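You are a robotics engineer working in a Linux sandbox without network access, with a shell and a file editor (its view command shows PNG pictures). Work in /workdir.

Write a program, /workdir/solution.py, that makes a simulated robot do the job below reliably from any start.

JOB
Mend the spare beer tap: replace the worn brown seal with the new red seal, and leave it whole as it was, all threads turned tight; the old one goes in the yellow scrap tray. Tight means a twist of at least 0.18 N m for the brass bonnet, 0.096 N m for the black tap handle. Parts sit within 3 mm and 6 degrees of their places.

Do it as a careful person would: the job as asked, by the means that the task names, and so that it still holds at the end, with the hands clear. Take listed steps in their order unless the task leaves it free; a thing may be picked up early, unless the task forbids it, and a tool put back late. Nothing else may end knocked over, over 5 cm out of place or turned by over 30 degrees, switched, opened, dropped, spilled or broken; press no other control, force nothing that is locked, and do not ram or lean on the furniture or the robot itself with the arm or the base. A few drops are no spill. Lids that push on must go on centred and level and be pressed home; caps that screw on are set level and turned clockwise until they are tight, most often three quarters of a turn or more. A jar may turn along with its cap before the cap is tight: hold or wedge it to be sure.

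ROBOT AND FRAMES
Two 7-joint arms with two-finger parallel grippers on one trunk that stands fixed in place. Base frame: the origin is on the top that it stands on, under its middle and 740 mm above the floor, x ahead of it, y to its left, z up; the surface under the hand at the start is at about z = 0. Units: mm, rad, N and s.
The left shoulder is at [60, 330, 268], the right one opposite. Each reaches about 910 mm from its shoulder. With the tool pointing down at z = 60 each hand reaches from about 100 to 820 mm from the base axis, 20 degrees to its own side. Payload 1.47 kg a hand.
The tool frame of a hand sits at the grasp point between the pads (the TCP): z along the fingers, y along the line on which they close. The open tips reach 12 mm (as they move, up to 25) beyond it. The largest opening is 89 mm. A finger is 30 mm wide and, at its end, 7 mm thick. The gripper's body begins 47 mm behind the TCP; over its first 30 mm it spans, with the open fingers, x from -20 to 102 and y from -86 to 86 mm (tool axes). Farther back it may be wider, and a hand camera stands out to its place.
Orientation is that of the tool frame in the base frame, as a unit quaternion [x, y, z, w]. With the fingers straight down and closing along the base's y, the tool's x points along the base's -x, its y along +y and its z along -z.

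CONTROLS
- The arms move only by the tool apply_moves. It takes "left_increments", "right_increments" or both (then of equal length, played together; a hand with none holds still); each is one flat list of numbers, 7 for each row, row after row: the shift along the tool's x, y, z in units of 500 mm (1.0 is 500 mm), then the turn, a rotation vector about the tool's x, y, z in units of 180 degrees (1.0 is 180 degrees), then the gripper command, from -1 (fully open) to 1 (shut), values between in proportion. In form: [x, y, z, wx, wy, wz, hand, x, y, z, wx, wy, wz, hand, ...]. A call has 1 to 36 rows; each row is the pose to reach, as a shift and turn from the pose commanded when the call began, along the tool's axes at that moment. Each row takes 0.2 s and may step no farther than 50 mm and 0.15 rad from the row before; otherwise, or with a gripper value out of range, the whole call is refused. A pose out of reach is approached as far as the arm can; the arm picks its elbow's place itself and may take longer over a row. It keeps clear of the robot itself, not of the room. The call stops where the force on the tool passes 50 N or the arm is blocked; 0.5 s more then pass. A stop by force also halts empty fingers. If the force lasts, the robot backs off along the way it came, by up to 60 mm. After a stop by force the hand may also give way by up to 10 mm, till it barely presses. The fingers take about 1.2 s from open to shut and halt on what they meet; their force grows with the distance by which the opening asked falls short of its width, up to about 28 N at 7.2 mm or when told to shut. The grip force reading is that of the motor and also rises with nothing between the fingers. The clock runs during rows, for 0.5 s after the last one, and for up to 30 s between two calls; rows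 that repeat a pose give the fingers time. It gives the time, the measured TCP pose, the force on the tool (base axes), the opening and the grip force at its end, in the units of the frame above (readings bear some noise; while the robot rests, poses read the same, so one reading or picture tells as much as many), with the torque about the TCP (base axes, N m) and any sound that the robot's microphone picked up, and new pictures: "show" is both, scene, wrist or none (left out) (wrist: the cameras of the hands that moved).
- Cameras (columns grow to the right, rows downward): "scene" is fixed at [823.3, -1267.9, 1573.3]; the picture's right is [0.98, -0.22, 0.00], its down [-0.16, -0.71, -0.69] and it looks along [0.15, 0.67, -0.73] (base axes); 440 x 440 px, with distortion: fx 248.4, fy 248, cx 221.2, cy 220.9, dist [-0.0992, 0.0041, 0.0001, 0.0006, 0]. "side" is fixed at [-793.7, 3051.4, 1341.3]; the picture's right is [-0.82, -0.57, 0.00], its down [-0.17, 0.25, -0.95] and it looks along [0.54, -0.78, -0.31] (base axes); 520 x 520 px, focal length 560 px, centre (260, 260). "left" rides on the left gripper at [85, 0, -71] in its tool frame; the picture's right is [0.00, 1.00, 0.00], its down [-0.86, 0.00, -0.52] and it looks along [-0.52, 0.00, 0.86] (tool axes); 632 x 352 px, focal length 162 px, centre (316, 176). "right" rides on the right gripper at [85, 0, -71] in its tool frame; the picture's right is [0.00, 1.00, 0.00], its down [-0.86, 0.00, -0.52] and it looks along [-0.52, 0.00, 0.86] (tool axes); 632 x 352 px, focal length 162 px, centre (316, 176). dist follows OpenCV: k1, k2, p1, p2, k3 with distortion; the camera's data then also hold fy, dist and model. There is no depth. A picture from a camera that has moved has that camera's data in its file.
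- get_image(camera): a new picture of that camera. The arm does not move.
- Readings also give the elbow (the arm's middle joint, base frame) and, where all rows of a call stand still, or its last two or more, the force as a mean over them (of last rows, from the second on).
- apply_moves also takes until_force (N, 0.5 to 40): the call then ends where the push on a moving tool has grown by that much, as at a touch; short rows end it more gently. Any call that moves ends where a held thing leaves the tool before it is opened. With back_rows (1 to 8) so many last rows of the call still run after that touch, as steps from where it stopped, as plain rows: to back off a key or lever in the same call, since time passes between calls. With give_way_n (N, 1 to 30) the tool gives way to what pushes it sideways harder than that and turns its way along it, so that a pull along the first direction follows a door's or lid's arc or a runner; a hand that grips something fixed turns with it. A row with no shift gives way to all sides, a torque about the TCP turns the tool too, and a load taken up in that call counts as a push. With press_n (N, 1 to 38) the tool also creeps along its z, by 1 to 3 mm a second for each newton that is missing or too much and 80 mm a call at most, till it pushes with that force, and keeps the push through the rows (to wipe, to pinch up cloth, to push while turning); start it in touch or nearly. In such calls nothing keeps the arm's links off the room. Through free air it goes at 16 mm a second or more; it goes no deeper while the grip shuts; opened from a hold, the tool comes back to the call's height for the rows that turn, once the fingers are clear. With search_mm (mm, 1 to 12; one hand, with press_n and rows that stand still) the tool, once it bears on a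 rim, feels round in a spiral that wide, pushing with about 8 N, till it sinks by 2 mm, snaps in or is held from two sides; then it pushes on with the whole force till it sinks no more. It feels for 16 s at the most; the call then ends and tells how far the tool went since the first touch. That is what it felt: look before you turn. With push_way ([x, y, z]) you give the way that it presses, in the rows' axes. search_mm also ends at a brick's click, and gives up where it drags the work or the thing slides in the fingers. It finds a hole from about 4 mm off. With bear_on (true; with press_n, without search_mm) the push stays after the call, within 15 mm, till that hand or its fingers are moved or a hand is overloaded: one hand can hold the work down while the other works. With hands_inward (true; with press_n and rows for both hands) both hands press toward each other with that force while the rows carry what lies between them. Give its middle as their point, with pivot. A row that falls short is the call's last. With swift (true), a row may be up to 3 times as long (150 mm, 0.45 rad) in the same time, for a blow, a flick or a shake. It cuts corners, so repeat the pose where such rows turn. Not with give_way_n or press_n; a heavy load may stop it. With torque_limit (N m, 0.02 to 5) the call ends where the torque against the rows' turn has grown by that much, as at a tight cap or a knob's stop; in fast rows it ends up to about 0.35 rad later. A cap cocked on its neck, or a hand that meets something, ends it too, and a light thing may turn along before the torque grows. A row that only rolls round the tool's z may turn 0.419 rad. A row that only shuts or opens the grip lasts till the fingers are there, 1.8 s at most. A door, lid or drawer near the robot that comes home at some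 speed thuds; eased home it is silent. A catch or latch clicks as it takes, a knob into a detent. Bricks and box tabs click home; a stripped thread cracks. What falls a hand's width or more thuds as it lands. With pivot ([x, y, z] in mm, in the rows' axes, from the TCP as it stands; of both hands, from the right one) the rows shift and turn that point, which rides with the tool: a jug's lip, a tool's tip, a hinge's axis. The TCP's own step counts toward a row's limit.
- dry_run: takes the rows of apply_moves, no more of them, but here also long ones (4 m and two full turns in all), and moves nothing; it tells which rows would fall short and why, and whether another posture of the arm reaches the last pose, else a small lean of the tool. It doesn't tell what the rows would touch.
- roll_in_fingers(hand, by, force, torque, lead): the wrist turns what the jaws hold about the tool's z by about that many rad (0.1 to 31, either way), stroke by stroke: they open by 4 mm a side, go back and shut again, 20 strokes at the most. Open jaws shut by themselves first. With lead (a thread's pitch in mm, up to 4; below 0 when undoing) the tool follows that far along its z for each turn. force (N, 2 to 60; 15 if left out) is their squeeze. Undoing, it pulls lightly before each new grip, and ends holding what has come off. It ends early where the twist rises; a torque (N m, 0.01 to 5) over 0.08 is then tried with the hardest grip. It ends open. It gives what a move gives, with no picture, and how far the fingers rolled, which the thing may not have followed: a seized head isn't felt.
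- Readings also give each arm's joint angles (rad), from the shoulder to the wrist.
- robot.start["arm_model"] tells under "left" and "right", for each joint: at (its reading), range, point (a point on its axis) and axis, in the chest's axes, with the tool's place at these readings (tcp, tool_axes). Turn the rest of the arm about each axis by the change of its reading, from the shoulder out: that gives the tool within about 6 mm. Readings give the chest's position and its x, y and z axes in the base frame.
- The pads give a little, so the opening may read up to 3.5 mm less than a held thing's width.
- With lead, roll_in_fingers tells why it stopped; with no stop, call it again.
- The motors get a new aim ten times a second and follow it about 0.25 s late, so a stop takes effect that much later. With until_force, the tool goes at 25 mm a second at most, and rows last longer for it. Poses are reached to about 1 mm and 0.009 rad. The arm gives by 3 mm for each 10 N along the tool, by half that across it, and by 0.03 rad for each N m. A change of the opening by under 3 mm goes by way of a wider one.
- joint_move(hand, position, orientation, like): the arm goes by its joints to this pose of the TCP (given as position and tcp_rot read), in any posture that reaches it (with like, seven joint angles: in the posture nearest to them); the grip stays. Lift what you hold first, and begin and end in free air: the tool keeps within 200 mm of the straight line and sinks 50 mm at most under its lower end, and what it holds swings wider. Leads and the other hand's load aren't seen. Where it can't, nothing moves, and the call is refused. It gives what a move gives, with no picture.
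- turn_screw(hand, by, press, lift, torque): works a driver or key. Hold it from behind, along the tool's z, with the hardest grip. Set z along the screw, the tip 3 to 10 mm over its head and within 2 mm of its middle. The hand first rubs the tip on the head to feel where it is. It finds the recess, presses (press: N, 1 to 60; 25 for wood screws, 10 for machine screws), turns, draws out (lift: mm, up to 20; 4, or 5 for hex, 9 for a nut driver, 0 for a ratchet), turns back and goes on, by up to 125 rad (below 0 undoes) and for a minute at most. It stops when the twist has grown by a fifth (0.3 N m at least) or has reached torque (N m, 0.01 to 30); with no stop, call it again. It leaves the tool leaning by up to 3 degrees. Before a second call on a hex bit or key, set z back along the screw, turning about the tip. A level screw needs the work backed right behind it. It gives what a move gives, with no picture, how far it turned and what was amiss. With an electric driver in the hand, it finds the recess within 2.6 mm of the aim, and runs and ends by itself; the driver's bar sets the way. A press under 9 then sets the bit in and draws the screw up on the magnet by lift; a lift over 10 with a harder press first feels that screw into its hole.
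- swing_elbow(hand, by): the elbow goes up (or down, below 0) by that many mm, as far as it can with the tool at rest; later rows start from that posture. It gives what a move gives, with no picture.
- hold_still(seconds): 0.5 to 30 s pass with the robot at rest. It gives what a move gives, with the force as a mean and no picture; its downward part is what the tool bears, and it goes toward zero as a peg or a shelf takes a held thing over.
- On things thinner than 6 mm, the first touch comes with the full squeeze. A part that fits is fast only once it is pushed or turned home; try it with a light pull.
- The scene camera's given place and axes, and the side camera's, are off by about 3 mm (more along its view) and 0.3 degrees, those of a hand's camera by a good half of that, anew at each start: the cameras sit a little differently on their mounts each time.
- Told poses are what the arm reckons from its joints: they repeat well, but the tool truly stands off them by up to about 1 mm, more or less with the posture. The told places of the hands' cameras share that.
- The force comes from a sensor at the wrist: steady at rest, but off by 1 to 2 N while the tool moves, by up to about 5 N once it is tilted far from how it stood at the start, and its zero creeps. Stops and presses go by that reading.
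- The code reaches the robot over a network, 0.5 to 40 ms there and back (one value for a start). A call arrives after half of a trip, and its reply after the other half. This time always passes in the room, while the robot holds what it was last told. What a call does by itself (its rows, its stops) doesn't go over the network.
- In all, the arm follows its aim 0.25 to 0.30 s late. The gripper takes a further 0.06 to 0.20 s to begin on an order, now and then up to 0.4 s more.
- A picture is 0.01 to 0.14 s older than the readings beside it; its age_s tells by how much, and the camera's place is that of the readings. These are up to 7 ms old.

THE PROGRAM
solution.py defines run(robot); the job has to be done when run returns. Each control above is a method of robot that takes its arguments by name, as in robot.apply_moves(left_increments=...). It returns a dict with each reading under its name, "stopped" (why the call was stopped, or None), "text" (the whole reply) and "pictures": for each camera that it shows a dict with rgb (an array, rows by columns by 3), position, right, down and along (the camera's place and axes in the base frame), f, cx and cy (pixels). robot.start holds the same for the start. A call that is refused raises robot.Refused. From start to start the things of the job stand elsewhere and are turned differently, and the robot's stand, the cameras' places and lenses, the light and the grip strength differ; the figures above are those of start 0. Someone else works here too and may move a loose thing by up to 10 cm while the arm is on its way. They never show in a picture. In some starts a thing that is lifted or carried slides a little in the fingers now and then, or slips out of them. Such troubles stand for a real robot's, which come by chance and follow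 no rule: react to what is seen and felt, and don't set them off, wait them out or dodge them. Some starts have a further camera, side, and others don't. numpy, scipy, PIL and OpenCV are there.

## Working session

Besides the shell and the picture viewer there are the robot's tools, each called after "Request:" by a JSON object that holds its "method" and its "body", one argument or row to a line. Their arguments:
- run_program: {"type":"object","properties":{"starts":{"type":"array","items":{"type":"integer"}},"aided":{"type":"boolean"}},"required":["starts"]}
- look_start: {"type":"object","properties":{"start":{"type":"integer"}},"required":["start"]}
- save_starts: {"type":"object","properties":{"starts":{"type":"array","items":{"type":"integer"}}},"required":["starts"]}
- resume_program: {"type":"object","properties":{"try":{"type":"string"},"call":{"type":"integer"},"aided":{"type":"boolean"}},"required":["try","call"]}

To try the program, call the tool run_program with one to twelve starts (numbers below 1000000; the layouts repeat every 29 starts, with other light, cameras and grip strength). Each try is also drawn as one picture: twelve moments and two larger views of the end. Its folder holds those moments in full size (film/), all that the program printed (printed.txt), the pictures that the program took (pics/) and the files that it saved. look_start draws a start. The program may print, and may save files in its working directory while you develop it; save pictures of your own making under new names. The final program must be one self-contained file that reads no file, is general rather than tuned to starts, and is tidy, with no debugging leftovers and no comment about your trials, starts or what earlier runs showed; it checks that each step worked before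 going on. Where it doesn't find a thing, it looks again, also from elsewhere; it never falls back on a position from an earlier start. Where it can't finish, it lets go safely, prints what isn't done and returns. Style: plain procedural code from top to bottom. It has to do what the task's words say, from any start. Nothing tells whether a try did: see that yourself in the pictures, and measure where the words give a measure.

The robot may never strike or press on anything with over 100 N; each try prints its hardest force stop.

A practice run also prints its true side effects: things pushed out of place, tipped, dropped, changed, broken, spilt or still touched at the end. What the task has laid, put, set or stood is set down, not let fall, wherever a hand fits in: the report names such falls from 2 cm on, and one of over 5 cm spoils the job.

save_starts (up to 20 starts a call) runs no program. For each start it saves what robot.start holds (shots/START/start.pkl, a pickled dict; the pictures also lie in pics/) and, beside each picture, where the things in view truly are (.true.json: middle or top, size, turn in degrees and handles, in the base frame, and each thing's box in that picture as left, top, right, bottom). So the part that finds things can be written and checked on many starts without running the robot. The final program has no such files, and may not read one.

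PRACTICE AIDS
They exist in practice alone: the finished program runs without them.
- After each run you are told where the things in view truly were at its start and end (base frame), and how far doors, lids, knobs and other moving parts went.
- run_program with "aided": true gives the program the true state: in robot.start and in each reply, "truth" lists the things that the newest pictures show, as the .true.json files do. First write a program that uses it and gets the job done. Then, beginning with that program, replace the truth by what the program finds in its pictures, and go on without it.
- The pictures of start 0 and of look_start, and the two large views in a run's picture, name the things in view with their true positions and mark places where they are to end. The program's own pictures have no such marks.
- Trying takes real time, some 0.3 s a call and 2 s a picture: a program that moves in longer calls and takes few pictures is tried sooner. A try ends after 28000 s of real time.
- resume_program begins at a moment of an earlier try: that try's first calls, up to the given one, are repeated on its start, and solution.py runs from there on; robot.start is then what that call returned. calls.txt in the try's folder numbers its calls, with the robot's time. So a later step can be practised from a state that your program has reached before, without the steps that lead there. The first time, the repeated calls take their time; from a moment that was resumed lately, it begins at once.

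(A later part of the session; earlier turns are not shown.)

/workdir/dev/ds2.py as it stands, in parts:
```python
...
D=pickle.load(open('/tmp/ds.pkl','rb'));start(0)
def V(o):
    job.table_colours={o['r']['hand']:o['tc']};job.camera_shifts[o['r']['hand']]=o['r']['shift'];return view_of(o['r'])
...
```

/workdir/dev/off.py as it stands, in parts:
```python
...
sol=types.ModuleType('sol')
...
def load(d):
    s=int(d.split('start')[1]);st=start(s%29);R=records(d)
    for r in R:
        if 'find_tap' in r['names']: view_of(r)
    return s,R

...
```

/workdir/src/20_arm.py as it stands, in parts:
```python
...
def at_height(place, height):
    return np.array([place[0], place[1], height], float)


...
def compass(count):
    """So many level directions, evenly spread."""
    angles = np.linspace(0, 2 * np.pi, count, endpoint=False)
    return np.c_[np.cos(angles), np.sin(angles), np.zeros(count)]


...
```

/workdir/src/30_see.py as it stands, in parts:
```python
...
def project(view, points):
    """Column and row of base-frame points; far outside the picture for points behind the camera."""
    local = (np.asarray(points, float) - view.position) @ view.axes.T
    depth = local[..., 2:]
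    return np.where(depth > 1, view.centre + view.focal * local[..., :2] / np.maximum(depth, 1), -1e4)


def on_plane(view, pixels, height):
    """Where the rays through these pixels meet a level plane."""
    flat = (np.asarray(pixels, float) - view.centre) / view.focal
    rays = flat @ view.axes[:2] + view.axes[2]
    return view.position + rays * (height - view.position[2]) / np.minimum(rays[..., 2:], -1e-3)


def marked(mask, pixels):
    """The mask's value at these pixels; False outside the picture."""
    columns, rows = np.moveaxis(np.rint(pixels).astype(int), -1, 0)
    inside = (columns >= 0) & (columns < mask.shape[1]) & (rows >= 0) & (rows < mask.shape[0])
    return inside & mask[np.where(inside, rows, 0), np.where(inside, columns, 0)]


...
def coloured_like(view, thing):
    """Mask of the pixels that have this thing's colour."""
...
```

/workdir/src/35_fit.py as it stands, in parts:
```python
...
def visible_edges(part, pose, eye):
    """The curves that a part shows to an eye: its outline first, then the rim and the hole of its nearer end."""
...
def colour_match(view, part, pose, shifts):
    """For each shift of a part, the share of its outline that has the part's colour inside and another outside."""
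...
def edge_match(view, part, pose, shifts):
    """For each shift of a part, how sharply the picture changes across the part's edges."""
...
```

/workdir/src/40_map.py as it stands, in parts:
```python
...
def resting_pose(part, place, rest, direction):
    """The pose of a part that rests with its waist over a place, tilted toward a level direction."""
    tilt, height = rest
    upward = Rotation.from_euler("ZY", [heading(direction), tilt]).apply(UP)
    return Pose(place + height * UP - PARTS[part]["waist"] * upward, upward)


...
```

```bash
cd /workdir; cat src/70_work*
```

```text
# ---------------------------------------------------------------- parts on the table

def hand_for(part):
    """The hand that is to bring a part from the table to where it belongs."""
    return nearer_hand(job.tray.middle) if part == "worn seal" else job.hand


def set_down(place, ground, least_room, leeway):
    """Put the carried part down on a bare place of the table or the tray. Returns whether that could be done.

    The part may come to bear by leeway higher than its sliding in the fingers accounts for.
    """
    hand, part = job.load.hand, job.load.part
    for position, rotation, pose in islice(ways_to_set_down(place, least_room), 3):
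        over = position + (PARTS[part]["slide"] + 7) * UP
        if not approach(hand, over, rotation, 45):
            continue
        if ground_share(look(hand), place, (6, 12, 18), ground) < 0.75:
            return False
        if move(hand, over, pace=5, rest=1, until_force=4):
            return False
        if not -6 < lower_load(position[2]) < PARTS[part]["slide"] + leeway:
            return False
        release(hand)
        job.places[part] = pose
        move(hand, job.aims[hand][0] - 55 * rotation.apply(UP), pace=12, rest=1)
        return True
    return False


def check_standing(hand, part):
    """Make sure that a part which the hand has just let go of stands upright where it was put."""
    pose = spot_part([look(hand)], part)
    if pose is None or apart(waist_of(part, pose), waist_of(part, job.places[part])) > 25:
        job.missing.add(part)
        job.dropped.add(part)
        raise Setback(f"the {part} is not where it was put")
    job.places[part] = pose
    if pose.upward[2] < 0.5:
        raise Setback(f"the {part} does not stand upright yet")
    job.dropped.discard(part)


def stand_on_table():
    hand, part = job.load.hand, job.load.part
    for tried, spot in enumerate(free_spots(part, {hand, hand_for(part)})):
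        if set_down(spot, "table", AMPLE_ROOM, 3 + 2 * tried):
            return check_standing(hand, part)
    raise Unfinished(f"there is no free spot for the {part}")


def lay_in_tray():
    hand, part = job.load.hand, job.load.part
    if not set_down(job.tray.middle, "tray", SCANT_ROOM, 3):
        job.tray = search("scrap tray", spot_tray, job.tray.middle)
        if not set_down(job.tray.middle, "tray", SCANT_ROOM, 3):
            raise Setback(f"the {hand} hand could not get into the scrap tray")
    check_standing(hand, part)


def missed(hand, part, words):
    """Note that the hand has come for a part in vain, so that it is looked for again and tried from another side."""
    job.misses.append((part, waist_of(part, job.places[part]), job.aims[hand][1]))
    job.missing.add(part)
    return Setback(words)


def come_near(part):
    """Bring whichever hand has room for it, open, to a little short of a part on the table. Returns that hand."""
    pose, hands = job.places[part], [hand_for(part), other(hand_for(part))]
    tried = misses_at(part, waist_of(part, pose))
    fresh = [grip for grip in grips(part, pose) if all((grip[2] * old.inv()).magnitude() > 0.3 for old in tried)]
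    for choices in (fresh, grips(part, pose)):
        for hand, position, rotation in islice(ways_to_reach(part, hands, choices, SCANT_ROOM), 12):
            withdraw(hand)
            set_jaws(hand, PARTS[part]["width"] + FINGER_ROOM)
            if approach(hand, position, rotation, 60):
                return hand
    raise missed(job.hand, part, f"no hand could get at the {part}")


def pick_up(part):
    """Take a part from the table, looking at it twice more on the way down."""
    shape = PARTS[part]
    if part in job.missing:
        find_part(part)
    hand = come_near(part)
    rotation = job.aims[hand][1]
    fingers = rotation.apply(UP)
    for _ in range(2):
        pose = spot_part([look(hand)], part)
        if pose is None:
            raise missed(hand, part, f"the {part} is not to be seen where it was")
        last, job.places[part] = job.places[part], pose
        askew = abs(rotation.inv().apply(pose.upward)[1]) > 0.35 or pose.upward @ last.upward < 0.7
        if askew or apart(waist_of(part, pose), waist_of(part, last)) > 12:
            raise Setback(f"the {part} does not lie as it was last seen")
        position = grip_position(part, pose, rotation)
        plain = pose.upward[2] > 0.5 and fingers[2] < -0.99
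        short = shape["height"] - shape["grip"] + FINGER_REACH + 6 if plain else 45
        if move(hand, position - short * fingers, pace=5, rest=1, until_force=4):
            raise missed(hand, part, f"the hand met something on its way to the {part}")
    if move(hand, position, pace=2, rest=1, until_force=2.5):
        if np.linalg.norm(job.aims[hand][0] - position) > 4:
            raise missed(hand, part, f"the fingers met something beside the {part}")
        rise(hand, 0.8)
    if not shut_on(hand, part):
        raise missed(hand, part, f"the fingers missed the {part}")
    hold(hand, part, pose)
    if not draw_out(hand, position - 60 * fingers):
        move(hand, position, pace=5, until_force=3)
        release(hand)
        job.places[part] = pose
        raise missed(hand, part, f"the {part} caught on something as it was lifted")


def check_tray():
    """Make sure that the worn seal lies in the scrap tray."""
    job.tray = search("scrap tray", spot_tray, job.tray.middle)
    find_part("worn seal")
    if tray_depth(job.places["worn seal"].foot) < 5:
        pick_up("worn seal")
        lay_in_tray()


# ---------------------------------------------------------------- parts on the tap

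def go_over_tap(height, turn):
    """Bring the working hand down the stem's axis to a height, turned clockwise from the wrist's middle."""
    hand = job.hand
    if not travel(hand, at_height(job.axis, height), pointing(easy_yaw(hand, job.axis))):
        raise Unfinished("the tap is out of reach")
    if turn:
        move(hand, roll=turn, roll_pace=0.3)
    move_to_height(hand, height, pace=25, rest=1)


def side_on_turn():
    """The least turn from the wrist's middle at which the fingers stand to either side of the tap's body."""
    return wrapped(2 * (easy_yaw(job.hand, job.axis) - heading(job.to_column))) / 2


def lower_round(part, height, turn=0.0):
    """Lower the open fingers round a part whose foot is at this height on the stem."""
    hand, shape = job.hand, PARTS[part]
    withdraw(hand)
    set_jaws(hand, shape["width"] + FINGER_ROOM)
    go_over_tap(height + shape["height"] + FINGER_REACH + 25, turn)
    if move_to_height(hand, height + shape["grip"], pace=4, rest=1, until_force=4):
        raise Setback(f"the fingers met something on their way round the {part}")


def grip_anew(part, roll, height=None):
    """Open, roll the wrist about the stem's axis and grip the part on the tap again, at this height if given."""
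    hand = job.hand
    release(hand)
    position = at_height(job.axis, height or job.aims[hand][0][2])
    if np.linalg.norm(position - job.aims[hand][0]) > 0.05:
        move(hand, position)
    if roll:
        move(hand, roll=roll, roll_pace=0.4)
    if not shut_on(hand, part):
        raise Setback(f"the fingers missed the {part}")


def feel_axis():
    """Find the stem's axis by feel: gripping the screwed-on handle draws the hand to its middle."""
    lower_round("handle", PARTS["handle"]["seat"])
    closings, offsets = [], []
    for roll in (0, np.pi / 2, -np.pi, np.pi / 2):
        grip_anew("handle", roll)
        position, rotation = measured(job.hand)
        closings.append(rotation.apply([0, 1, 0])[:2])
        offsets.append(closings[-1] @ position[:2])
        job.axis = job.axis + np.linalg.lstsq(closings, offsets - np.dot(closings, job.axis), rcond=0.1)[0]


def align_camera(hand):
    """Learn how the camera sits on a hand from six views of the screwed-on bonnet."""
    pose = Pose(at_height(job.axis, PARTS["bonnet"]["seat"]), UP)
    if not travel(hand, pose.foot, pointing(easy_yaw(hand, job.axis) + 2.1)):
        return
    set_jaws(hand, 60)
    equations, errors = [0.1 * np.eye(3, 5)], [np.zeros(3)]
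    for height, roll in ((215, 0), (215, 2.1), (215, 2.1), (155, 0), (155, -2.1), (155, -2.1)):
        move_to_height(hand, height, roll=roll, pace=15, roll_pace=0.4, rest=1)
        view = look(hand)
        ray = pose.foot + 22 * UP - view.position
        seeming_shift = (np.outer(ray / ray[2], UP) - np.eye(3))[:2] @ view.tool[1].as_matrix()
        equations.append(np.c_[seeming_shift, np.eye(2)])
        errors.append(best_fit(edge_match, view, "bonnet", pose, 8, (0.5, 0.1))[1].foot[:2] - job.axis)
    equations, errors = np.concatenate(equations), np.concatenate(errors)
    fit = optimize.least_squares(lambda guess: equations @ guess - errors, np.zeros(5), loss="soft_l1", f_scale=0.3)
    if np.median(np.abs(fit.fun)) > 0.6:
        raise Setback("the views of the bonnet do not agree")
    job.camera_shifts[hand] += fit.x[:3]


def align_cameras():
    align_camera(other(job.hand))
    align_camera(job.hand)


def comes_away():
    """Pull lightly at what the working hand grips. If it is fast, ease off again."""
    hand = job.hand
    before = tcp_height(hand)
    rise(hand, 3.0, pace=1.5, rest=1)
    if tcp_height(hand) - before > 1.6:
        return True
    rise(hand, -3.0)
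    return False


def unscrew(part):
    lower_round(part, PARTS[part]["seat"])
    for stroke in range(9):
        grip_anew(part, STROKE if stroke else STROKE / 2)
        rise(job.hand, PITCH * STROKE / (2 * np.pi), roll=-STROKE)
        if comes_away():
            return
    raise Unfinished(f"the {part} does not come off")


def lift_off_stem(part):
    """Draw the gripped part up and off the stem."""
    hand, shape = job.hand, PARTS[part]
    hold(hand, part, Pose(job.aims[hand][0] - shape["grip"] * UP, UP))
    job.on_tap.discard(part)
    if not draw_out(hand, at_height(job.aims[hand][0], STEM_TOP + shape["grip"] + 12)):
        release(hand)
        job.on_tap.add(part)
        raise Setback(f"the {part} sticks on the stem")


def take_off(part):
    """Take the topmost part off the tap."""
    if "twist" in PARTS[part]:
        unscrew(part)
    else:
        lower_round(part, PARTS[part]["seat"], side_on_turn())
        grip_anew(part, 0)
    lift_off_stem(part)


def regain_from_stem(part):
    """Feel whether a part that was lost over the tap has come down on the stem, and take it if so."""
    if part not in job.missing & job.dropped or apart(job.places[part].foot, job.axis) > 25:
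        return False
    for height in PARTS[part]["perches"]:
        lower_round(part, height, side_on_turn())
        if shut_on(job.hand, part):
            lift_off_stem(part)
            return True
        release(job.hand)
    return False


def feel_slide():
    """How far the carried bonnet or handle has slid in the fingers, by touching its rim down on the stem's top."""
    hand, shape = job.hand, PARTS[job.load.part]
    start, rotation = job.aims[hand]
    move(hand, start + rotation.apply([0, shape["outline"][0][1] - 2, 0]))
    slide = lower_load(STEM_TOP + shape["grip"])
    rise(hand, 2)
    return max(slide, 0)


def lower_onto_stem(height):
    """Lower the carried part over the stem till the TCP is at this height, feeling round where the part catches."""
    hand, part = job.hand, job.load.part
    start, rotation = job.aims[hand]
    slide = feel_slide() if "twist" in PARTS[part] else PARTS[part]["slide"]
    for nudge in [np.zeros(3), *1.2 * compass(4), *2.4 * compass(8)]:
        move(hand, at_height(start + rotation.apply(nudge), job.aims[hand][0][2] + 1.5))
        if -4 < lower_load(height) < slide + 2.2:
            return
    lift_off_stem(part)
    job.dropped.add(part)
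    raise Setback(f"the {part} does not go down the stem")


def tighten(part):
    """Turn a seated part on in small steps till the wrist, at rest, feels it bear twice the twist asked for."""
    hand, twist = job.hand, PARTS[part]["twist"]
    zero = job.reading[hand + "_moment"][2]
    borne = [0.0]
    while len(borne) < 50 and sum(torque > 2 * twist for torque in borne) < 2:
        move(hand, roll=0.04 if borne[-1] < 1.2 * twist else 0.015 if borne[-1] < 2 * twist else 0.0)
        borne.append(job.reading[hand + "_moment"][2] - zero)
    if sorted(borne)[-2] < 1.2 * twist:
        raise Setback(f"the {part} does not get tight")


def screw_on(part):
    """Screw the carried part home from the mouth of its thread."""
    hand, shape = job.hand, PARTS[part]
    turns = 0.0
    rise(hand, -1.2)
    for _ in range(8):
        position, rotation = job.aims[hand]
        pivot = rotation.inv().apply(at_height(job.axis, position[2]) - position)
        seated = rise(hand, -PITCH * STROKE / (2 * np.pi), roll=STROKE, pivot=pivot.tolist(),
                      torque_limit=0.85 * shape["twist"])
        stroke = rolled_since(rotation, hand)
        turns += stroke / (2 * np.pi)
        if job.load:
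            rise(hand, 1.2)
            if comes_away():
                lift_off_stem(part)
                raise Setback(f"the {part}'s thread did not take")
            job.on_tap.add(part)
        grip_anew(part, -stroke, shape["seat"] + shape["grip"] + max(THREAD_LENGTH - PITCH * turns, 0))
        if seated and turns > THREAD_LENGTH / PITCH - 0.5:
            return tighten(part)
    raise Setback(f"the {part} does not screw home")


def put_on():
    """Put the carried part on the tap."""
    hand, part = job.load.hand, job.load.part
    shape = PARTS[part]
    if hand != job.hand or job.load.upward[2] > -0.99:
        raise Setback(f"the {part} needs a better grip for the tap")
    threaded = "twist" in shape
    go_over_tap(STEM_TOP + shape["grip"] + shape["slide"] + 15, -STROKE / 2 if threaded else side_on_turn())
    move_to_height(hand, STEM_TOP + shape["grip"] + 8, pace=4, until_force=3)
    lower_onto_stem(shape["seat"] + shape["grip"] + THREAD_LENGTH * threaded)
    if threaded:
        screw_on(part)
    release(hand)
    job.on_tap.add(part)
    rise(hand, 45, pace=12)


# ---------------------------------------------------------------- the job

def carry(part, deliver):
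    """Get a part from wherever it is and deliver it."""
    if part in job.on_tap:
        take_off(part)
    elif not regain_from_stem(part):
        pick_up(part)
    deliver()


def free_hands():
    """Stand a carried part on the table, let go of anything else and draw both hands up."""
    if job.load:
        stand_on_table()
    for hand in HANDS:
        release(hand)
        withdraw(hand)


def clear_hands():
    for hand in HANDS:
        stand_aside(hand)


def persist(step, *arguments):
    """Do a step, beginning it again with free hands after each setback."""
    for _ in range(16):
        try:
            free_hands()
            return step(*arguments)
        except (Setback, job.robot.Refused) as setback:
            print(f"Trying again: {setback}.")
    raise Unfinished("there were too many setbacks")


def begin(robot):
    job.robot, job.reading = robot, robot.start
    job.arms = {hand: {key: np.array(value) for key, value in robot.start["arm_model"][hand].items()}
                for hand in HANDS}
    job.chest = np.array(robot.start["chest position"], float)
    job.aims = {hand: measured(hand) for hand in HANDS}     # the poses last commanded
    job.grips = {hand: float(np.clip(1 - 2 * opening(hand) / FULL_OPENING, -1, 1)) for hand in HANDS}
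    job.ways_out = {}           # where a hand that is down at the table came in
    job.aside = set()           # hands that stand out of the way
    job.load = None             # the part that is being carried
    job.camera_shifts = {hand: np.zeros(3) for hand in HANDS}
    job.table_colours = {}
    job.heights = np.full((len(MAP_X), len(MAP_Y)), TALLEST)
    job.on_tap = {"worn seal", "washer", "bonnet", "handle"}
    job.places = {}             # the last known poses of the parts that lie about
    job.missing = set()         # parts that have to be looked for
    job.dropped = set()         # parts that may have toppled
    job.misses = []


def run(robot):
    begin(robot)
    steps = [
        ("find the tap, the scrap tray and the new seal", survey),
        ("feel for the tap's axis", feel_axis),
        ("take off the handle", carry, "handle", stand_on_table),
        ("align the hands' cameras", align_cameras),
        ("take off the bonnet", carry, "bonnet", stand_on_table),
        ("take off the washer", carry, "washer", stand_on_table),
        ("lay the worn seal in the scrap tray", carry, "worn seal", lay_in_tray),
        ("put on the new seal", carry, "new seal", put_on),
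        ("put the washer back", carry, "washer", put_on),
        ("screw the bonnet tight", carry, "bonnet", put_on),
        ("screw the handle tight", carry, "handle", put_on),
        ("check that the worn seal is in the scrap tray", check_tray),
    ]
    try:
        while steps:
            persist(*steps[0][1:])
            steps.pop(0)
        print("The tap is mended.")
    except Unfinished as reason:
        print(f"Stopped, because {reason}. Not done: {'; '.join(step[0] for step in steps)}.")
    try:
        persist(clear_hands)
    except Unfinished as reason:
        print(f"The hands are not clear, because {reason}.")
```

```bash
cd /workdir; cat dev/off.py dev/ds.py dev/ds2.py dev/ed.py dev/trace.py dev/drop.py; ls -la /tmp/ds.pkl; ls dev; df -h . | tail -1
```

```text
import sys,glob,pickle,json,time,types
import numpy as np,cv2
sys.path.insert(0,'/workdir/dev')
from mont import mont
sol=types.ModuleType('sol')
exec(compile(''.join(open(f).read() for f in sorted(glob.glob('/workdir/src/*.py'))),'sol','exec'),sol.__dict__)
job=sol.job
np.set_printoptions(suppress=True,precision=2,linewidth=200)
def truth(s):
    th={}
    for f in glob.glob(f'/workdir/shots/{s}/pics/*.true.json'):
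        for t in json.load(open(f))['things']: th[t['name']]=t
    return th
def start(s):
    st=pickle.load(open(f'/workdir/shots/{s}/start.pkl','rb'));sol.begin(types.SimpleNamespace(start=st));return st
def records(d):
    out=[]
    with open(d+'/views.pkl','rb') as f:
        while True:
            try: r=pickle.load(f)
            except Exception: break
            out.append(r)
    return out
def view_of(r):
    job.reading=r['reading'];p=dict(r['pic']);p['rgb']=cv2.imdecode(p['rgb'],1);return sol.make_view(r['hand'],p)
def rundir(s,pat='01[23]'): return sorted(glob.glob(f'/workdir/runs/{pat}_start{s}'))[-1]
def mapped(s,pat='01[23]'):
    st=start(s%29);R=records(rundir(s,pat));V=[sol.make_view(h,st['pictures'][h]) for h in sol.HANDS]
    V+=[view_of(r) for r in R if 'find_tap' in r['names']]
    job.axis=np.array(truth(s%29)['brass bonnet']['centre'][:2]);job.to_column=np.array([1.,0]);job.hand=R[-1]['hand']
    for v in V: sol.add_to_map(v)
    return R,V
def mapim(z=3):
    im=cv2.applyColorMap((np.sqrt(job.heights/270)*255).astype(np.uint8),cv2.COLORMAP_TURBO)
    i,j=sol.cell_of(job.axis);im[i,j]=255
    for p in job.places.values(): im[sol.cell_of(p.foot)]=(255,0,255)
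    j=max(j,100)
    return cv2.resize(im[:150,j-100:j+100,::-1][::-1,::-1].copy(),None,fx=z,fy=z,interpolation=0)
def draw(v,part,foot,up=None,size=(90,120),z=6):
    up=sol.UP if up is None else up
    c=np.rint(sol.project(v,foot+up*sol.PARTS[part]['height']/2)).astype(int);o=c-np.array(size)//2
    im=cv2.getRectSubPix(v.rgb,size,(float(o[0]+(size[0]-1)/2),float(o[1]+(size[1]-1)/2)));im=cv2.resize(im,None,fx=z,fy=z,interpolation=cv2.INTER_CUBIC)
    for cu in sol.visible_edges(part,sol.Pose(foot,up),v.position):
        P=sol.project(v,cu)[::2];fr=sol.marked(v.free,P)
        for p,f in zip((P-o+.5)*z-.5,fr): cv2.circle(im,tuple(np.rint(p).astype(int).tolist()),1 if z>4 else 0,(0,255,0) if f else (0,120,255),-1)
    return im
def allruns(pat='01[234]_*'): return sorted(glob.glob('/workdir/runs/'+pat),key=lambda d:(d.split('_')[0],int(d.split('start')[1])))
def load(d):
    s=int(d.split('start')[1]);st=start(s%29);R=records(d)
    for r in R:
        if 'find_tap' in r['names']: view_of(r)
    return s,R

def surveyed(d):
    s=int(d.split('start')[1]);st=start(s%29);R=records(d)
    V=[sol.make_view(h,st['pictures'][h]) for h in sol.HANDS] if s<29 else []
    V+=[view_of(r) for r in R if 'find_tap' in r['names']];V=V[::-1]
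    job.axis=np.array(truth(s%29)['brass bonnet']['centre'][:2]);job.to_column=np.array([1.,0]);job.hand=R[-1]['hand']
    for v in V: sol.add_to_map(v)
    job.tray=sol.spot_tray(V)
    return s,R,V
# labelled bonnet views
from off import *
import re
out=[]
def add(s,r,up,gid):
    t=r['truth'].get('bonnet')
    if not t or t['centre'][2]>30 or r['held']: return
    if abs(t['tilt']-90)<20:
        d=np.array([-np.sin(np.radians(t['yaw'])),np.cos(np.radians(t['yaw'])),0])
        if abs(d@up)<.9: print('odd',s,r['n'],d,up)
        else: up=d*np.sign(d@up)
    else: up=sol.UP*(1 if t['tilt']<20 else -1)
    job.camera_shifts[r['hand']]=r['shift'];v=view_of(r)
    if not sol.marked(v.free,sol.project(v,np.array(t['centre']))): return
    out.append(dict(s=s,n=r['n'],g=gid,far='look_round' in r['names'],c=np.array(t['centre']),up=up,r={k:r[k] for k in('pic','reading','hand','shift')},tc=job.table_colours[r['hand']]))
for d in allruns('018_*'):
    s,R=load(d);T=open(d+'/trace.txt').read()
    for m in re.finditer(r'LABEL (\d+) (\[.*?\])\n.*?END (\d+)',T,re.S):
        for r in R:
            if int(m[1])<r['n']<=int(m[3]): add(s,r,np.array(eval(m[2])),f'{s}:{m[1]}')
for run,lo,hi,up in (('016_start25',150,212,(-1,0,0)),('016_start21',185,196,None),('016_start8',283,301,None),('017_start25',160,228,None),('017_start27',164,201,None),('017_start28',163,192,None),('017_start28',210,249,(.87,-.5,0)),('017_start28',264,305,(.87,.5,0))):
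    s,R=load('/workdir/runs/'+run)
    for r in R:
        if lo<r['n']<=hi: add(s,r,np.array(up or (0,0,1.)),f'{s}:{lo}')
pickle.dump(out,open('/tmp/ds.pkl','wb'))
import collections
print(collections.Counter((round(o['up'][2]),o['far']) for o in out))
from off import *
D=pickle.load(open('/tmp/ds.pkl','rb'));start(0)
def V(o):
    job.table_colours={o['r']['hand']:o['tc']};job.camera_shifts[o['r']['hand']]=o['r']['shift'];return view_of(o['r'])
if __name__=='__main__':
    ims=[]
    for o in [o for o in D if abs(o['up'][2])<.5 and not o['far']][::2][:36]:
        v=V(o);c=sol.project(v,o['c']);n=56
        f=lambda a:cv2.resize(cv2.getRectSubPix(a,(n,n),tuple(map(float,np.rint(c)+.5))),(112,112),interpolation=0)
        g=lambda a:np.dstack([np.clip(a,0,255).astype(np.uint8)]*3)
        ims.append(np.vstack([f(v.rgb),f(g(sol.coloured_like(v,'bonnet')*255))]))
    while len(ims)%12: ims.append(ims[0]*0)
    cv2.imwrite('/workdir/view/b18.png',np.vstack([np.hstack(ims[i:i+12]) for i in range(0,len(ims),12)])[...,::-1])
def sub(f,a,b,n=1):
    f='/workdir/src/'+f;s=open(f).read(); assert s.count(a)>=1,(f,a); open(f,'w').write(s.replace(a,b) if n==0 else s.replace(a,b,n))
def cut(f,a,b,new):
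    f='/workdir/src/'+f;s=open(f).read(); i=s.index(a); j=s.index(b,i) if b else len(s); open(f,'w').write(s[:i]+new+s[j:])


# ======== development wrapper ========
import sys as _sys, pickle as _pk, time as _time
_NAMES={'new red seal':'new seal','worn brown seal':'worn seal','white lever washer':'washer','brass bonnet':'bonnet','black tap handle':'handle','scrap tray':'tray'}
_D={'n':0,'truth':{},'pics':[]}
def _where():
    f=_sys._getframe(2);names=[];part=None
    while f and f.f_code.co_name!='run':
        names.append(f.f_code.co_name)
        if part is None and isinstance(f.f_locals.get('part'),str):part=f.f_locals['part']
        f=f.f_back
    if part is None and job.load: part=job.load.part
    return [n for n in names[::-1] if n not in('move','carry','persist','check_outcome','rise','move_to_height','<listcomp>','<lambda>','<genexpr>')],part
class _Spy:
    def __init__(s,r): s._r=r;s.start=r.start;s.Refused=r.Refused;s.log=open('trace.txt','w')
    def __getattr__(s,name):
        fn=getattr(s._r,name)
        def w(**k):
            names,part=_where();tag=f"{part}:{'/'.join(names[-3:])}"
            try: r=fn(**k)
            except s.Refused as e:
                print('  REFUSED',name,tag,str(e)[:200],file=s.log,flush=True);raise
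            _D['n']+=1
            if _D['n']>1150: raise SystemError('call cap')
            h=k.get('hand') or k.get('camera') or ('left' if 'left_increments' in k else 'right' if 'right_increments' in k else _D.get('h','right'));_D['h']=h
            if name=='get_image':
                T={_NAMES[t['name']]:t for t in r.get('truth') or [] if t['name'] in _NAMES};_D['truth'].update(T)
                p=dict(r['pictures'][h]);p['rgb']=cv2.imencode('.png',p['rgb'])[1]
                _pk.dump(dict(n=_D['n'],names=names,part=part,hand=h,pic=p,truth=T,reading={a:b for a,b in job.reading.items() if a not in('pictures','truth','arm_model')},held=job.load and job.load.part,axis=getattr(job,'axis',None),places={k:v.foot for k,v in job.places.items()},ups={k:v.upward for k,v in job.places.items()},tray=getattr(job,'tray',None) and vars(job.tray),shift=job.camera_shifts.get(h)),s.__dict__.setdefault('pf',None) or s.__dict__.__setitem__('pf',open('views.pkl','wb')) or s.pf);s.pf.flush()
                t=T.get(part);extra=''
                if t:
                    P,R=measured(h);extra=f"true {t['centre']} yaw {t['yaw']} tilt {t['tilt']} in tool {np.round(R.inv().apply(np.array(t['centre'])-P),1)}"
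                print(_D['n'],'PIC',h[0],tag,extra,file=s.log,flush=True)
            elif name=='dry_run': print(_D['n'],'DRY',tag,r['text'][:150].replace('\n',' | '),file=s.log,flush=True)
            else:
                e=(Rotation.from_quat(r[h+'_tcp_rot'])*Rotation.from_quat([0,1,0,0]).inv()).as_euler('xyz',degrees=True)
                ex=[x for x in r['text'].split('\n') if not x.startswith(('time','left_','right_','chest','head pan','left joints','right joints','stop'))]
                st=(r['stopped'] or '');st='TOUCH' if 'as much as was asked' in st else 'TORQUE' if 'torque grew' in st else st
                print(_D['n'],r['time'],h[0],tag,r[h+'_position'],f"e {e[1]:.1f} {e[2]:.1f}",'F',r[h+'_wrist_force'],'Mz',r[h+'_moment'][2],'op',r[h+'_opening'],r[h+'_finger_force'],st,ex or '',file=s.log,flush=True)
            return r
        return w
_run=run
def run(robot):
    np.set_printoptions(suppress=True,precision=2)
    spy=_Spy(robot);_D['spy']=spy
    import builtins
    def _p(*a,**k):
        builtins.print(*a,**k)
        if 'file' not in k: builtins.print('#####',*a,file=spy.log,flush=True)
    globals()['print']=_p
    t=_time.process_time()
    _sp=spot_part
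    def _spot(views,part):
        P=_sp(views,part);t=_D['truth'].get(part)
        print('   SPOT',part,None if P is None else (P.foot+P.upward*PARTS[part]['height']/2,P.upward),'true',t and (t['centre'],t['tilt']),file=spy.log,flush=True);return P
    globals()['spot_part']=_spot
    _run(spy)
    print('shifts',job.camera_shifts,'axis',job.axis,file=spy.log)
    print('cpu',round(_time.process_time()-t),file=spy.log,flush=True)


# ======== practice only: let go of parts on purpose, to exercise the recovery ========
_co=check_outcome
_S={'load':None,'left':2,'count':0,'rng':None}
def check_outcome(trouble):
    L=job.load
    if _S['rng'] is None: _S['rng']=np.random.default_rng(int(job.robot.start['pictures']['left']['rgb'].sum())%100003)
    rng=_S['rng']
    if L is not None and L is not _S['load']:
        _S['load']=L;_S['count']=int(rng.integers(1,6)) if rng.random()<{'bonnet':.6,'handle':.4}.get(L.part,.2) and _S['left'] else -1
    if L is not None and not trouble and tcp_height(L.hand)>80 and apart(measured(L.hand)[0],job.axis)>30:
        _S['count']-=1
        if _S['count']==0:
            _S['left']-=1;print('DROP',L.part,measured(L.hand)[0])
            for g in (-0.2,1): job.reading=job.robot.apply_moves(**{L.hand+'_increments':[0,0,0,0,0,0,g]})
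    _co(trouble)
-rw-r--r-- 1 agent agent 95040977 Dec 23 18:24 /tmp/ds.pkl
aid.py
an.py
drop.py
ds.py
ds2.py
e1.py
e2.py
e20.py
e21.py
e22.py
e3.py
e4.py
e5.py
e6.py
e7.py
e8.py
e9.py
ed.py
lib.py
mk.sh
mont.py
off.py
ov.py
sp.sh
summ.py
t1.py
t10.py
t11.py
t12.py
t13.py
t14.py
t15.py
t16.py
t17.py
t18.py
t19.py
t2.py
t20.py
t21.py
t22.py
t3.py
t4.py
t5.py
t6.py
t7.py
t8.py
t9.py
trace.py
x1.py
x2.py
/dev/vda        252G  4.7G   77G   6% /
```

```bash
cd /workdir; cat dev/x2.py dev/t22.py dev/t21.py dev/t19.py
```

```text
# ======== practice only: labelled views of the bonnet in all its rests ========
_X={'mirror':1}
_look=look
def _true(): return np.array(_D['truth']['bonnet']['centre'],float)
_sp0=spot_part
def spot_part(views,part):
    if part!='bonnet' or not views: return _sp0(views,part)
    t=_D['truth']['bonnet'];tilt=t['tilt'] if _X['mirror']>0 else 180-t['tilt'];rest=PARTS[part]['rests'][int(round(tilt/90))]
    d=np.array([-np.sin(np.radians(t['yaw'])),np.cos(np.radians(t['yaw'])),0]);d=d if d@job.places[part].upward>0 else -d
    return resting_pose(part,at_height(_true(),0),rest,d)
def _views(rng):
    part='bonnet';P=job.places[part];c=waist_of(part,P)
    print('LABEL',_D['n'],(P.upward*_X['mirror']).tolist(),file=_D['spy'].log)
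    look_round(job.hand,c+np.r_[rng.normal(size=2)*50,0])
    G=list(grips(part,P))
    if abs(P.upward[2])<.5: G=G*3+[g for g in grips(part,Pose(at_height(c,0),UP)) if rng.random()<.1]
    G=[(rng.random(),g[1],g[2]) for g in G];done=[]
    for hand,position,rotation in ways_to_reach(part,[job.hand],G,5):
        if any((rotation*o.inv()).magnitude()<.1 for o in done): continue
        withdraw(hand);set_jaws(hand,46)
        if approach(hand,position,rotation,rng.uniform(45,60)): look(hand);done.append(rotation)
        if len(done)>=(9 if abs(P.upward[2])<.5 else 5): break
    print('END',_D['n'],file=_D['spy'].log);free_hands()
def _tip():
    try: free_hands();pick_up('bonnet');stand_on_table()
    except Setback as e: print(e)
    free_hands()
_carry=carry
def carry(part,deliver):
    if part=='washer' and 'done' not in _X:
        _X['done']=1;rng=np.random.default_rng(int(job.robot.start['pictures']['left']['rgb'].sum())%100003)
        _views(rng)
        _X['mirror']=-1;job.places['bonnet']=spot_part([1],'bonnet')
        _tip()
        if 'bonnet' not in job.missing: _views(rng)
        _tip()
        if 'bonnet' not in job.missing: _views(rng)
        _X['mirror']=1;P=job.places['bonnet'];job.places['bonnet']=Pose(P.foot+27*P.upward,-P.upward)
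        persist(_carry,'bonnet',stand_on_table);free_hands()
    _carry(part,deliver)
# montage of close views of a part with the fit: t22.py part run:from:to ...
from off import *
part=sys.argv[1];ims=[]
for a in sys.argv[2:]:
    run,lo,hi=a.split(':');s,R,V=surveyed('/workdir/runs/'+run)
    for r in R:
        if r['part']!=part or r['held'] or 'look_round' in r['names'] or not int(lo)<=r['n']<=int(hi): continue
        job.places={k:sol.Pose(r['places'][k],r['ups'][k]) for k in r['places']};job.on_tap=set();job.dropped={part};job.missing=set();job.camera_shifts[r['hand']]=r['shift']
        v=view_of(r);P=sol.spot_part([v],part);t=r['truth'].get(part)
        Q=P or job.places[part];n=120 if part=='handle' else 60
        im=draw(v,part,Q.foot,Q.upward,(n,n),240//n)
        cv2.putText(im,f"{s}:{r['n']} t{t and t['tilt']} l{-np.arcsin(v.tool[1].as_matrix()[2,0]):.2f} {'NONE' if P is None else ''}",(2,12),0,.45,(255,255,255));ims.append(im)
while len(ims)%6: ims.append(np.zeros_like(ims[0]))
cv2.imwrite('/workdir/view/b22.png',np.vstack([np.hstack(ims[i:i+6]) for i in range(0,len(ims),6)])[...,::-1])
from off import *
from types import SimpleNamespace as NS
rng=np.random.default_rng(0);seen=set()
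for d in allruns('01[234]_*')[::-1]:
    s=int(d.split('start')[1])
    if s in seen or s%int(sys.argv[1])!=int(sys.argv[2]): continue
    seen.add(s)
    try: s,R,V=surveyed(d)
    except Exception as e: print(s,'skip',e);continue
    if job.tray is None: print(s,'no tray');continue
    seal=sol.Pose(sol.at_height(truth(s)['new red seal']['centre'],0),sol.UP) if 'new red seal' in truth(s) else None
    job.hand=min(sol.HANDS,key=lambda h:sum(sol.strain(h,p) for p in [job.axis]*3+[job.tray.middle]+([seal.foot] if seal else [])))
    out=[];t0=time.time()
    for part,ri in (('bonnet',1),('bonnet',2),('handle',1))*2:
        job.places={'new seal':seal} if seal else {};job.on_tap=set();job.load=None;room=sol.room_finder(part)
        while True:
            p=sol.at_height(job.axis+rng.uniform(-200,200,2),0);P=sol.resting_pose(part,p,sol.PARTS[part]['rests'][ri],rng.normal(size=2))
            if p[0]>100 and room(np.array([p+sol.UP*13,P.foot])).min()>14 and sol.tray_depth(p)<-16 and sol.plate_depth(p)<0: break
        log=f'{part[0]}{ri}{(p[:2]-job.axis).round().astype(int)}'
        for step in range(5):
            job.places[part]=P;job.load=None
            w=next(sol.ways_to_reach(part,[job.hand,sol.other(job.hand)],sol.grips(part,P),-4),None)
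            if w is None: log+=' NOGRIP';break
            h,pos,rot=w;job.load=NS(hand=h,part=part,foot=rot.inv().apply(P.foot-pos),upward=rot.inv().apply(P.upward));job.places.pop(part)
            w=None
            for k,spot in enumerate(sol.free_spots(part,{h,job.hand})):
                w=next(sol.ways_to_set_down(spot,5),None)
                if w: break
            if w is None: log+=' NOSPOT';break
            P=w[2];log+=f' {h[0]}{k}'
            if P.upward[2]>.5: break
        out.append(log)
    print(s,job.hand[0],int(sol.apart(job.axis,sol.shoulder(job.hand))),' | '.join(out),f'{time.time()-t0:.0f}s',flush=True)
# replay all spot_part calls of dropped parts from recorded runs
from off import *
import itertools
pat=sys.argv[1];show=[]
for d in allruns(pat):
    s,R,V=surveyed(d)
    groups=[];
    for r in R:
        if r['part'] not in sol.PARTS or r['held'] or r['part'] not in r['places']: continue
        far='look_round' in r['names']
        if far and groups and groups[-1][0] and len(groups[-1][1])<4 and r['n']-groups[-1][1][-1]['n']<=2: groups[-1][1].append(r)
        else: groups.append((far,[r]))
    for far,G in groups:
        r=G[-1];part=r['part'];t=r['truth'].get(part)
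        if not t or (len(sys.argv)>2 and part!=sys.argv[2]): continue
        job.places={k:sol.Pose(r['places'][k],r['ups'][k]) for k in r['places']};job.on_tap=set();job.dropped={part};job.missing={part} if far else set()
        job.camera_shifts[r['hand']]=r['shift']
        vs=[view_of(x) for x in G];t0=time.time();P=sol.spot_part(vs,part)
        if P is None: print(s,r['n'],far,part,'NONE',t['centre'],t['tilt']);continue
        c=P.foot+P.upward*sol.PARTS[part]['height']/2;tilt=np.degrees(np.arccos(np.clip(P.upward[2],-1,1)))
        print(s,r['n'],'far' if far else 'near',part,'err',(c-t['centre'])[:2].round(1),f"tilt {tilt:.0f}/{t['tilt']} head {np.degrees(sol.heading(P.upward)):.0f}/{t['yaw']}",f'{time.time()-t0:.1f}s','WRONG' if abs(tilt-t['tilt'])>30 else '')
```

```bash
cd /workdir/dev; cat > t23.py <<'E'
from ds2 import *
ims=[]
rng=np.random.default_rng(1)
for cls in (1,0,-1):
    L=[o for o in D if round(o['up'][2])==cls and not o['far']]
    L=[L[i] for i in np.linspace(0,len(L)-1,24 if cls==0 else 12).astype(int)]
    for o in L:
        v=V(o);c=sol.project(v,o['c']);n=56
        f=lambda a:cv2.resize(cv2.getRectSubPix(a,(n,n),tuple(map(float,np.rint(c)+.5))),(112,112),interpolation=0)
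        g=lambda a:np.dstack([np.clip(a,0,255).astype(np.uint8)]*3)
        ims.append(np.vstack([f(v.rgb),f(g(sol.coloured_like(v,'bonnet')*255))]))
cv2.imwrite('/workdir/view/b23.png',np.vstack([np.hstack(ims[i:i+12]) for i in range(0,len(ims),12)])[...,::-1])
E
python3 t23.py
```

```text
(no output)
```

View /workdir/view/b23.png

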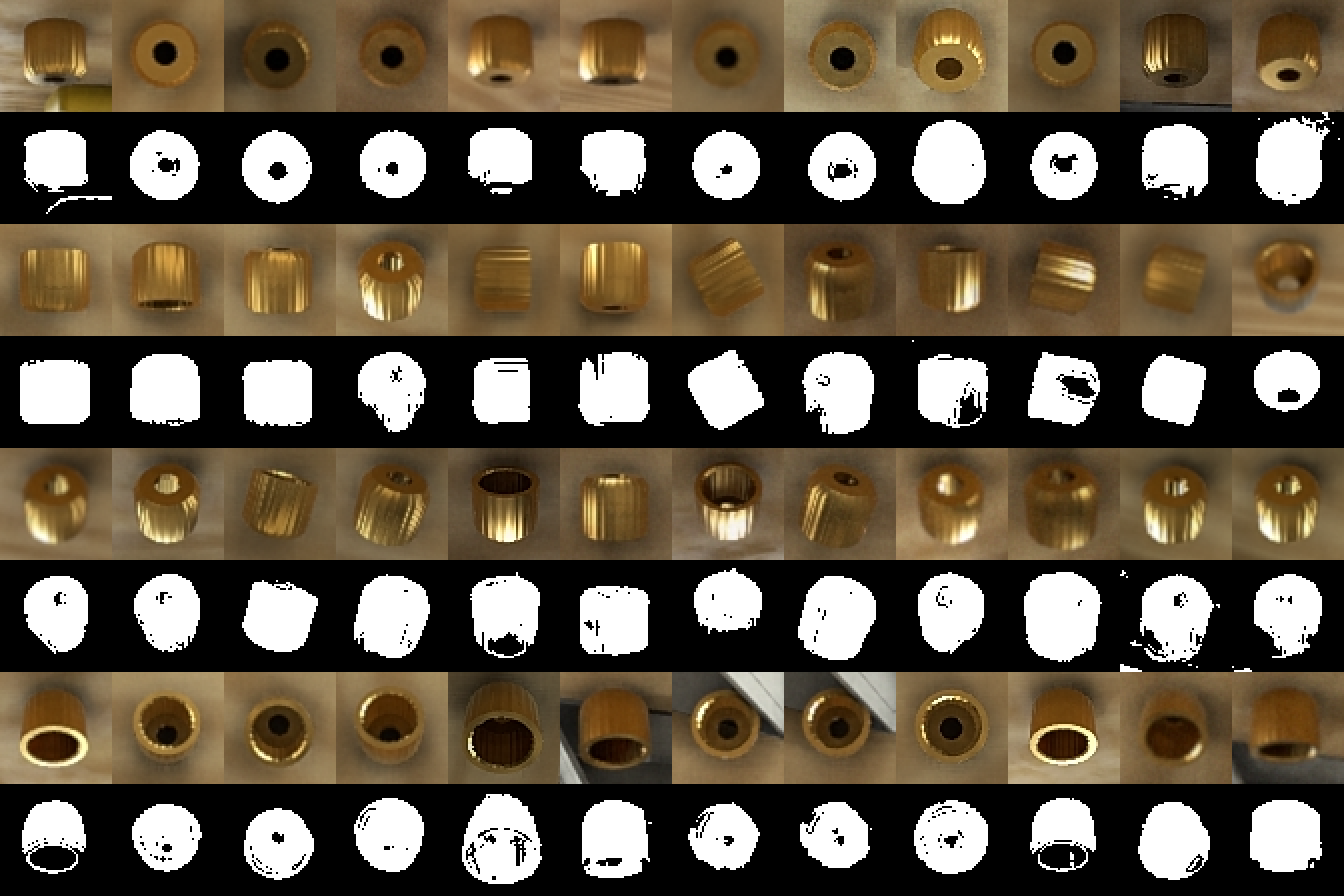

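```bash
cd /workdir/dev; cat > t24.py <<'E'
# features per view and stance -> /tmp/feat.pkl
from ds2 import *
from scipy import ndimage
UP=sol.UP
def field(v,p,eps):
    L=np.log(v.tones+8)
    g=cv2.Scharr(L,-1,1,0)/32+1j*cv2.Scharr(L,-1,0,1)/32
    z=(g*g).sum(-1)/((np.abs(g)**2).sum(-1)+eps**2)**p
    return np.dstack([z.real,z.imag]).astype(np.float32)
def resp(v,F,curves,shifts):
    if not curves: return np.zeros(len(shifts))
    pts=np.concatenate(curves)
    t=np.concatenate([np.gradient(sol.project(v,c),axis=0) for c in curves]);t=t[:,0]+1j*t[:,1]
    w=-t*t/(np.abs(t)+1e-9)*sol.marked(v.free,sol.project(v,pts))
    px=sol.project(v,pts+shifts[:,None]).astype(np.float32)
    z=cv2.remap(F,px,None,cv2.INTER_LINEAR)
    return z[...,0]@w.real+z[...,1]@w.imag
def stripes(P,eye):
    to=eye-P.foot;to=to-(to@P.upward)*P.upward;d=np.linalg.norm(to);to/=d;si=np.cross(P.upward,to)
    if d<20: return [],0
    return [P.foot+16.5*(np.cos(a)*to+np.sin(a)*si)+np.linspace(2,19,18)[:,None]*P.upward for a in np.arcsin(np.linspace(-.8,.8,9))],(d-16.5)/np.linalg.norm(eye-P.foot)
t=np.arange(-3,3.1,.5);SH=np.array(np.meshgrid(t,t,[0.])).reshape(3,-1).T
VAR=[(1,.03),(1,.08),(.75,.02),(.5,.02)]
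out=[]
for o in D[int(sys.argv[1])::2]:
    v=V(o);Fs=[field(v,*a) for a in VAR];rows=[];ups=[]
    pix=sol.project(v,o['c'])
    for tilt,h in sol.PARTS['bonnet']['rests']:
        for d in sol.compass(48 if np.sin(tilt)>.5 else 1):
            fl=max(0,o['c'][2]-(16.5 if abs(o['up'][2])<.5 else 13.5))
            P=sol.resting_pose('bonnet',sol.at_height(sol.on_plane(v,pix,h+fl),fl),(tilt,h),d)
            C=sol.visible_edges('bonnet',P,v.position);S,w=stripes(P,v.position)
            f=[[resp(v,F,C[:1],SH),resp(v,F,C[1:2],SH),resp(v,F,C[2:3],SH),resp(v,F,C[3:],SH),w*resp(v,F,S,SH)/9] for F in Fs]
            rows.append(np.r_[np.array(f).reshape(-1,len(SH)),[sol.colour_match(v,'bonnet',P,SH),sol.edge_match(v,'bonnet',P,SH)]]);ups.append(P.upward)
    out.append(dict({k:o[k] for k in('s','n','g','far','up','c')},f=np.array(rows,np.float16),ups=np.array(ups),eye=v.position))
pickle.dump(out,open(f'/tmp/feat{sys.argv[1]}.pkl','wb'))
E
export OMP_NUM_THREADS=1; time (python3 t24.py 0 & python3 t24.py 1; wait)
cat > t25.py <<'E'
import pickle,numpy as np,collections
F=sorted(pickle.load(open('/tmp/feat0.pkl','rb'))+pickle.load(open('/tmp/feat1.pkl','rb')),key=lambda o:(o['g'],o['n']))
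for o in F:o['f']=o['f'].astype(np.float32)
def ok(o,sc):
    u=o['ups'][sc.argmax()];d=u@o['up']/np.linalg.norm(o['up'])
    return 'ok' if d>.95 else 'sign' if d<-.95 else 'ang' if abs(u[2])<.5 and abs(o['up'][2])<.5 else 'bad'
def ev(w,verbose=False):
    S=[np.einsum('sfk,f->sk',o['f'],w).max(1) for o in F];res=[]
    for far in(False,True): res.append(dict(collections.Counter(ok(o,s) for o,s in zip(F,S) if o['far']==far)))
    G=collections.defaultdict(list)
    for o,s in zip(F,S):G[o['g']].append((o,s))
    a=[];b=[]
    for g,L in G.items():
        fs=[s for o,s in L if o['far']][:4]
        if not fs: continue
        a.append(ok(L[0][0],sum(fs)))
        bb=[ok(o,s+sum(fs)) for o,s in L if not o['far']];b+=bb
        if verbose: print(g,L[0][0]['up'].round(2),a[-1],[(o['n'],ok(o,s),x) for (o,s),x in zip([l for l in L if not l[0]['far']],bb) if ok(o,s)!='ok' or x!='ok'])
    return res+[dict(collections.Counter(a)),dict(collections.Counter(b))]
def W(k,ws,cm=0,em=0):
    w=np.zeros(22,np.float32);w[5*k:5*k+5]=ws;w[20]=cm;w[21]=em;return w
if __name__=='__main__':
    print('edge',ev(W(0,0,0,1)))
    for k in range(4):
        for ws in([1,1,1,1,0],[1,1,1,1,2],[1,.5,.5,0,2],[1,0,1,0,2],[1,1,1,0,5]): print(k,ws,*ev(W(k,ws)))
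E
python3 t25.py
```

```text
edge [{'ok': 123, 'ang': 14, 'sign': 12, 'bad': 9}, {'ok': 87, 'sign': 16, 'bad': 17, 'ang': 7}, {'ok': 26, 'sign': 2}, {'ok': 137, 'sign': 4, 'bad': 1, 'ang': 5}]
0 [1, 1, 1, 1, 0] {'bad': 9, 'ok': 133, 'sign': 8, 'ang': 8} {'ok': 64, 'sign': 37, 'ang': 20, 'bad': 6} {'ok': 16, 'sign': 6, 'ang': 3, 'bad': 3} {'ok': 130, 'sign': 9, 'ang': 4, 'bad': 4}
0 [1, 1, 1, 1, 2] {'bad': 6, 'ok': 138, 'sign': 11, 'ang': 3} {'ok': 73, 'sign': 38, 'ang': 11, 'bad': 5} {'ok': 20, 'sign': 6, 'ang': 2} {'ok': 136, 'sign': 10, 'ang': 1}
0 [1, 0.5, 0.5, 0, 2] {'bad': 2, 'ok': 151, 'sign': 5} {'ok': 104, 'sign': 14, 'ang': 6, 'bad': 3} {'ok': 28} {'ok': 147}
0 [1, 0, 1, 0, 2] {'bad': 4, 'ok': 87, 'sign': 64, 'ang': 3} {'ok': 52, 'sign': 59, 'ang': 11, 'bad': 5} {'sign': 14, 'ok': 14} {'sign': 74, 'ok': 73}
0 [1, 1, 1, 0, 5] {'bad': 7, 'ok': 136, 'sign': 14, 'ang': 1} {'ok': 103, 'sign': 16, 'ang': 4, 'bad': 4} {'ok': 28} {'ok': 146, 'sign': 1}
1 [1, 1, 1, 1, 0] {'bad': 8, 'ok': 139, 'ang': 5, 'sign': 6} {'ok': 79, 'sign': 25, 'ang': 18, 'bad': 5} {'ok': 23, 'sign': 2, 'ang': 3} {'ok': 144, 'ang': 3}
1 [1, 1, 1, 1, 2] {'bad': 4, 'ok': 144, 'ang': 3, 'sign': 7} {'ok': 82, 'sign': 28, 'ang': 11, 'bad': 6} {'ok': 24, 'sign': 2, 'ang': 2} {'ok': 146, 'ang': 1}
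1 [1, 0.5, 0.5, 0, 2] {'bad': 2, 'ok': 152, 'sign': 4} {'ok': 108, 'sign': 11, 'ang': 5, 'bad': 3} {'ok': 28} {'ok': 147}
1 [1, 0, 1, 0, 2] {'bad': 5, 'ok': 123, 'sign': 28, 'ang': 2} {'ok': 69, 'sign': 43, 'ang': 10, 'bad': 5} {'sign': 10, 'ok': 17, 'ang': 1} {'sign': 29, 'ok': 118}
1 [1, 1, 1, 0, 5] {'bad': 6, 'ok': 143, 'sign': 9} {'ok': 106, 'sign': 14, 'ang': 3, 'bad': 4} {'ok': 28} {'ok': 147}
2 [1, 1, 1, 1, 0] {'ok': 143, 'sign': 5, 'ang': 7, 'bad': 3} {'ok': 96, 'ang': 16, 'sign': 10, 'bad': 5} {'ok': 26, 'ang': 2} {'ok': 145, 'ang': 2}
2 [1, 1, 1, 1, 2] {'bad': 4, 'ok': 144, 'sign': 7, 'ang': 3} {'ok': 102, 'sign': 14, 'ang': 8, 'bad': 3} {'ok': 26, 'ang': 2} {'ok': 146, 'ang': 1}
2 [1, 0.5, 0.5, 0, 2] {'ok': 149, 'bad': 3, 'sign': 5, 'ang': 1} {'ok': 105, 'sign': 15, 'ang': 5, 'bad': 2} {'ok': 27, 'sign': 1} {'ok': 146, 'sign': 1}
2 [1, 0, 1, 0, 2] {'ok': 137, 'sign': 16, 'ang': 2, 'bad': 3} {'ok': 104, 'sign': 13, 'ang': 8, 'bad': 2} {'ok': 27, 'ang': 1} {'ok': 145, 'sign': 2}
2 [1, 1, 1, 0, 5] {'bad': 4, 'ok': 145, 'sign': 9} {'ok': 101, 'sign': 20, 'ang': 3, 'bad': 3} {'ok': 27, 'sign': 1} {'ok': 147}
3 [1, 1, 1, 1, 0] {'ok': 144, 'sign': 5, 'ang': 7, 'bad': 2} {'ok': 99, 'sign': 15, 'ang': 9, 'bad': 4} {'ok': 26, 'ang': 2} {'ok': 145, 'sign': 1, 'ang': 1}
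3 [1, 1, 1, 1, 2] {'ok': 145, 'sign': 8, 'ang': 2, 'bad': 3} {'ok': 102, 'sign': 16, 'ang': 6, 'bad': 3} {'ok': 27, 'ang': 1} {'ok': 146, 'sign': 1}
3 [1, 0.5, 0.5, 0, 2] {'ok': 147, 'sign': 7, 'bad': 3, 'ang': 1} {'ok': 92, 'sign': 23, 'bad': 8, 'ang': 4} {'ok': 25, 'sign': 3} {'ok': 139, 'sign': 8}
3 [1, 0, 1, 0, 2] {'ok': 140, 'sign': 14, 'bad': 3, 'ang': 1} {'ok': 104, 'sign': 14, 'ang': 6, 'bad': 3} {'ok': 27, 'ang': 1} {'ok': 145, 'sign': 2}
3 [1, 1, 1, 0, 5] {'ok': 146, 'sign': 9, 'bad': 3} {'ok': 99, 'sign': 19, 'ang': 4, 'bad': 5} {'ok': 26, 'sign': 2} {'ok': 146, 'sign': 1}
real	2m12.098s
user	4m19.618s
sys	0m1.509s
```

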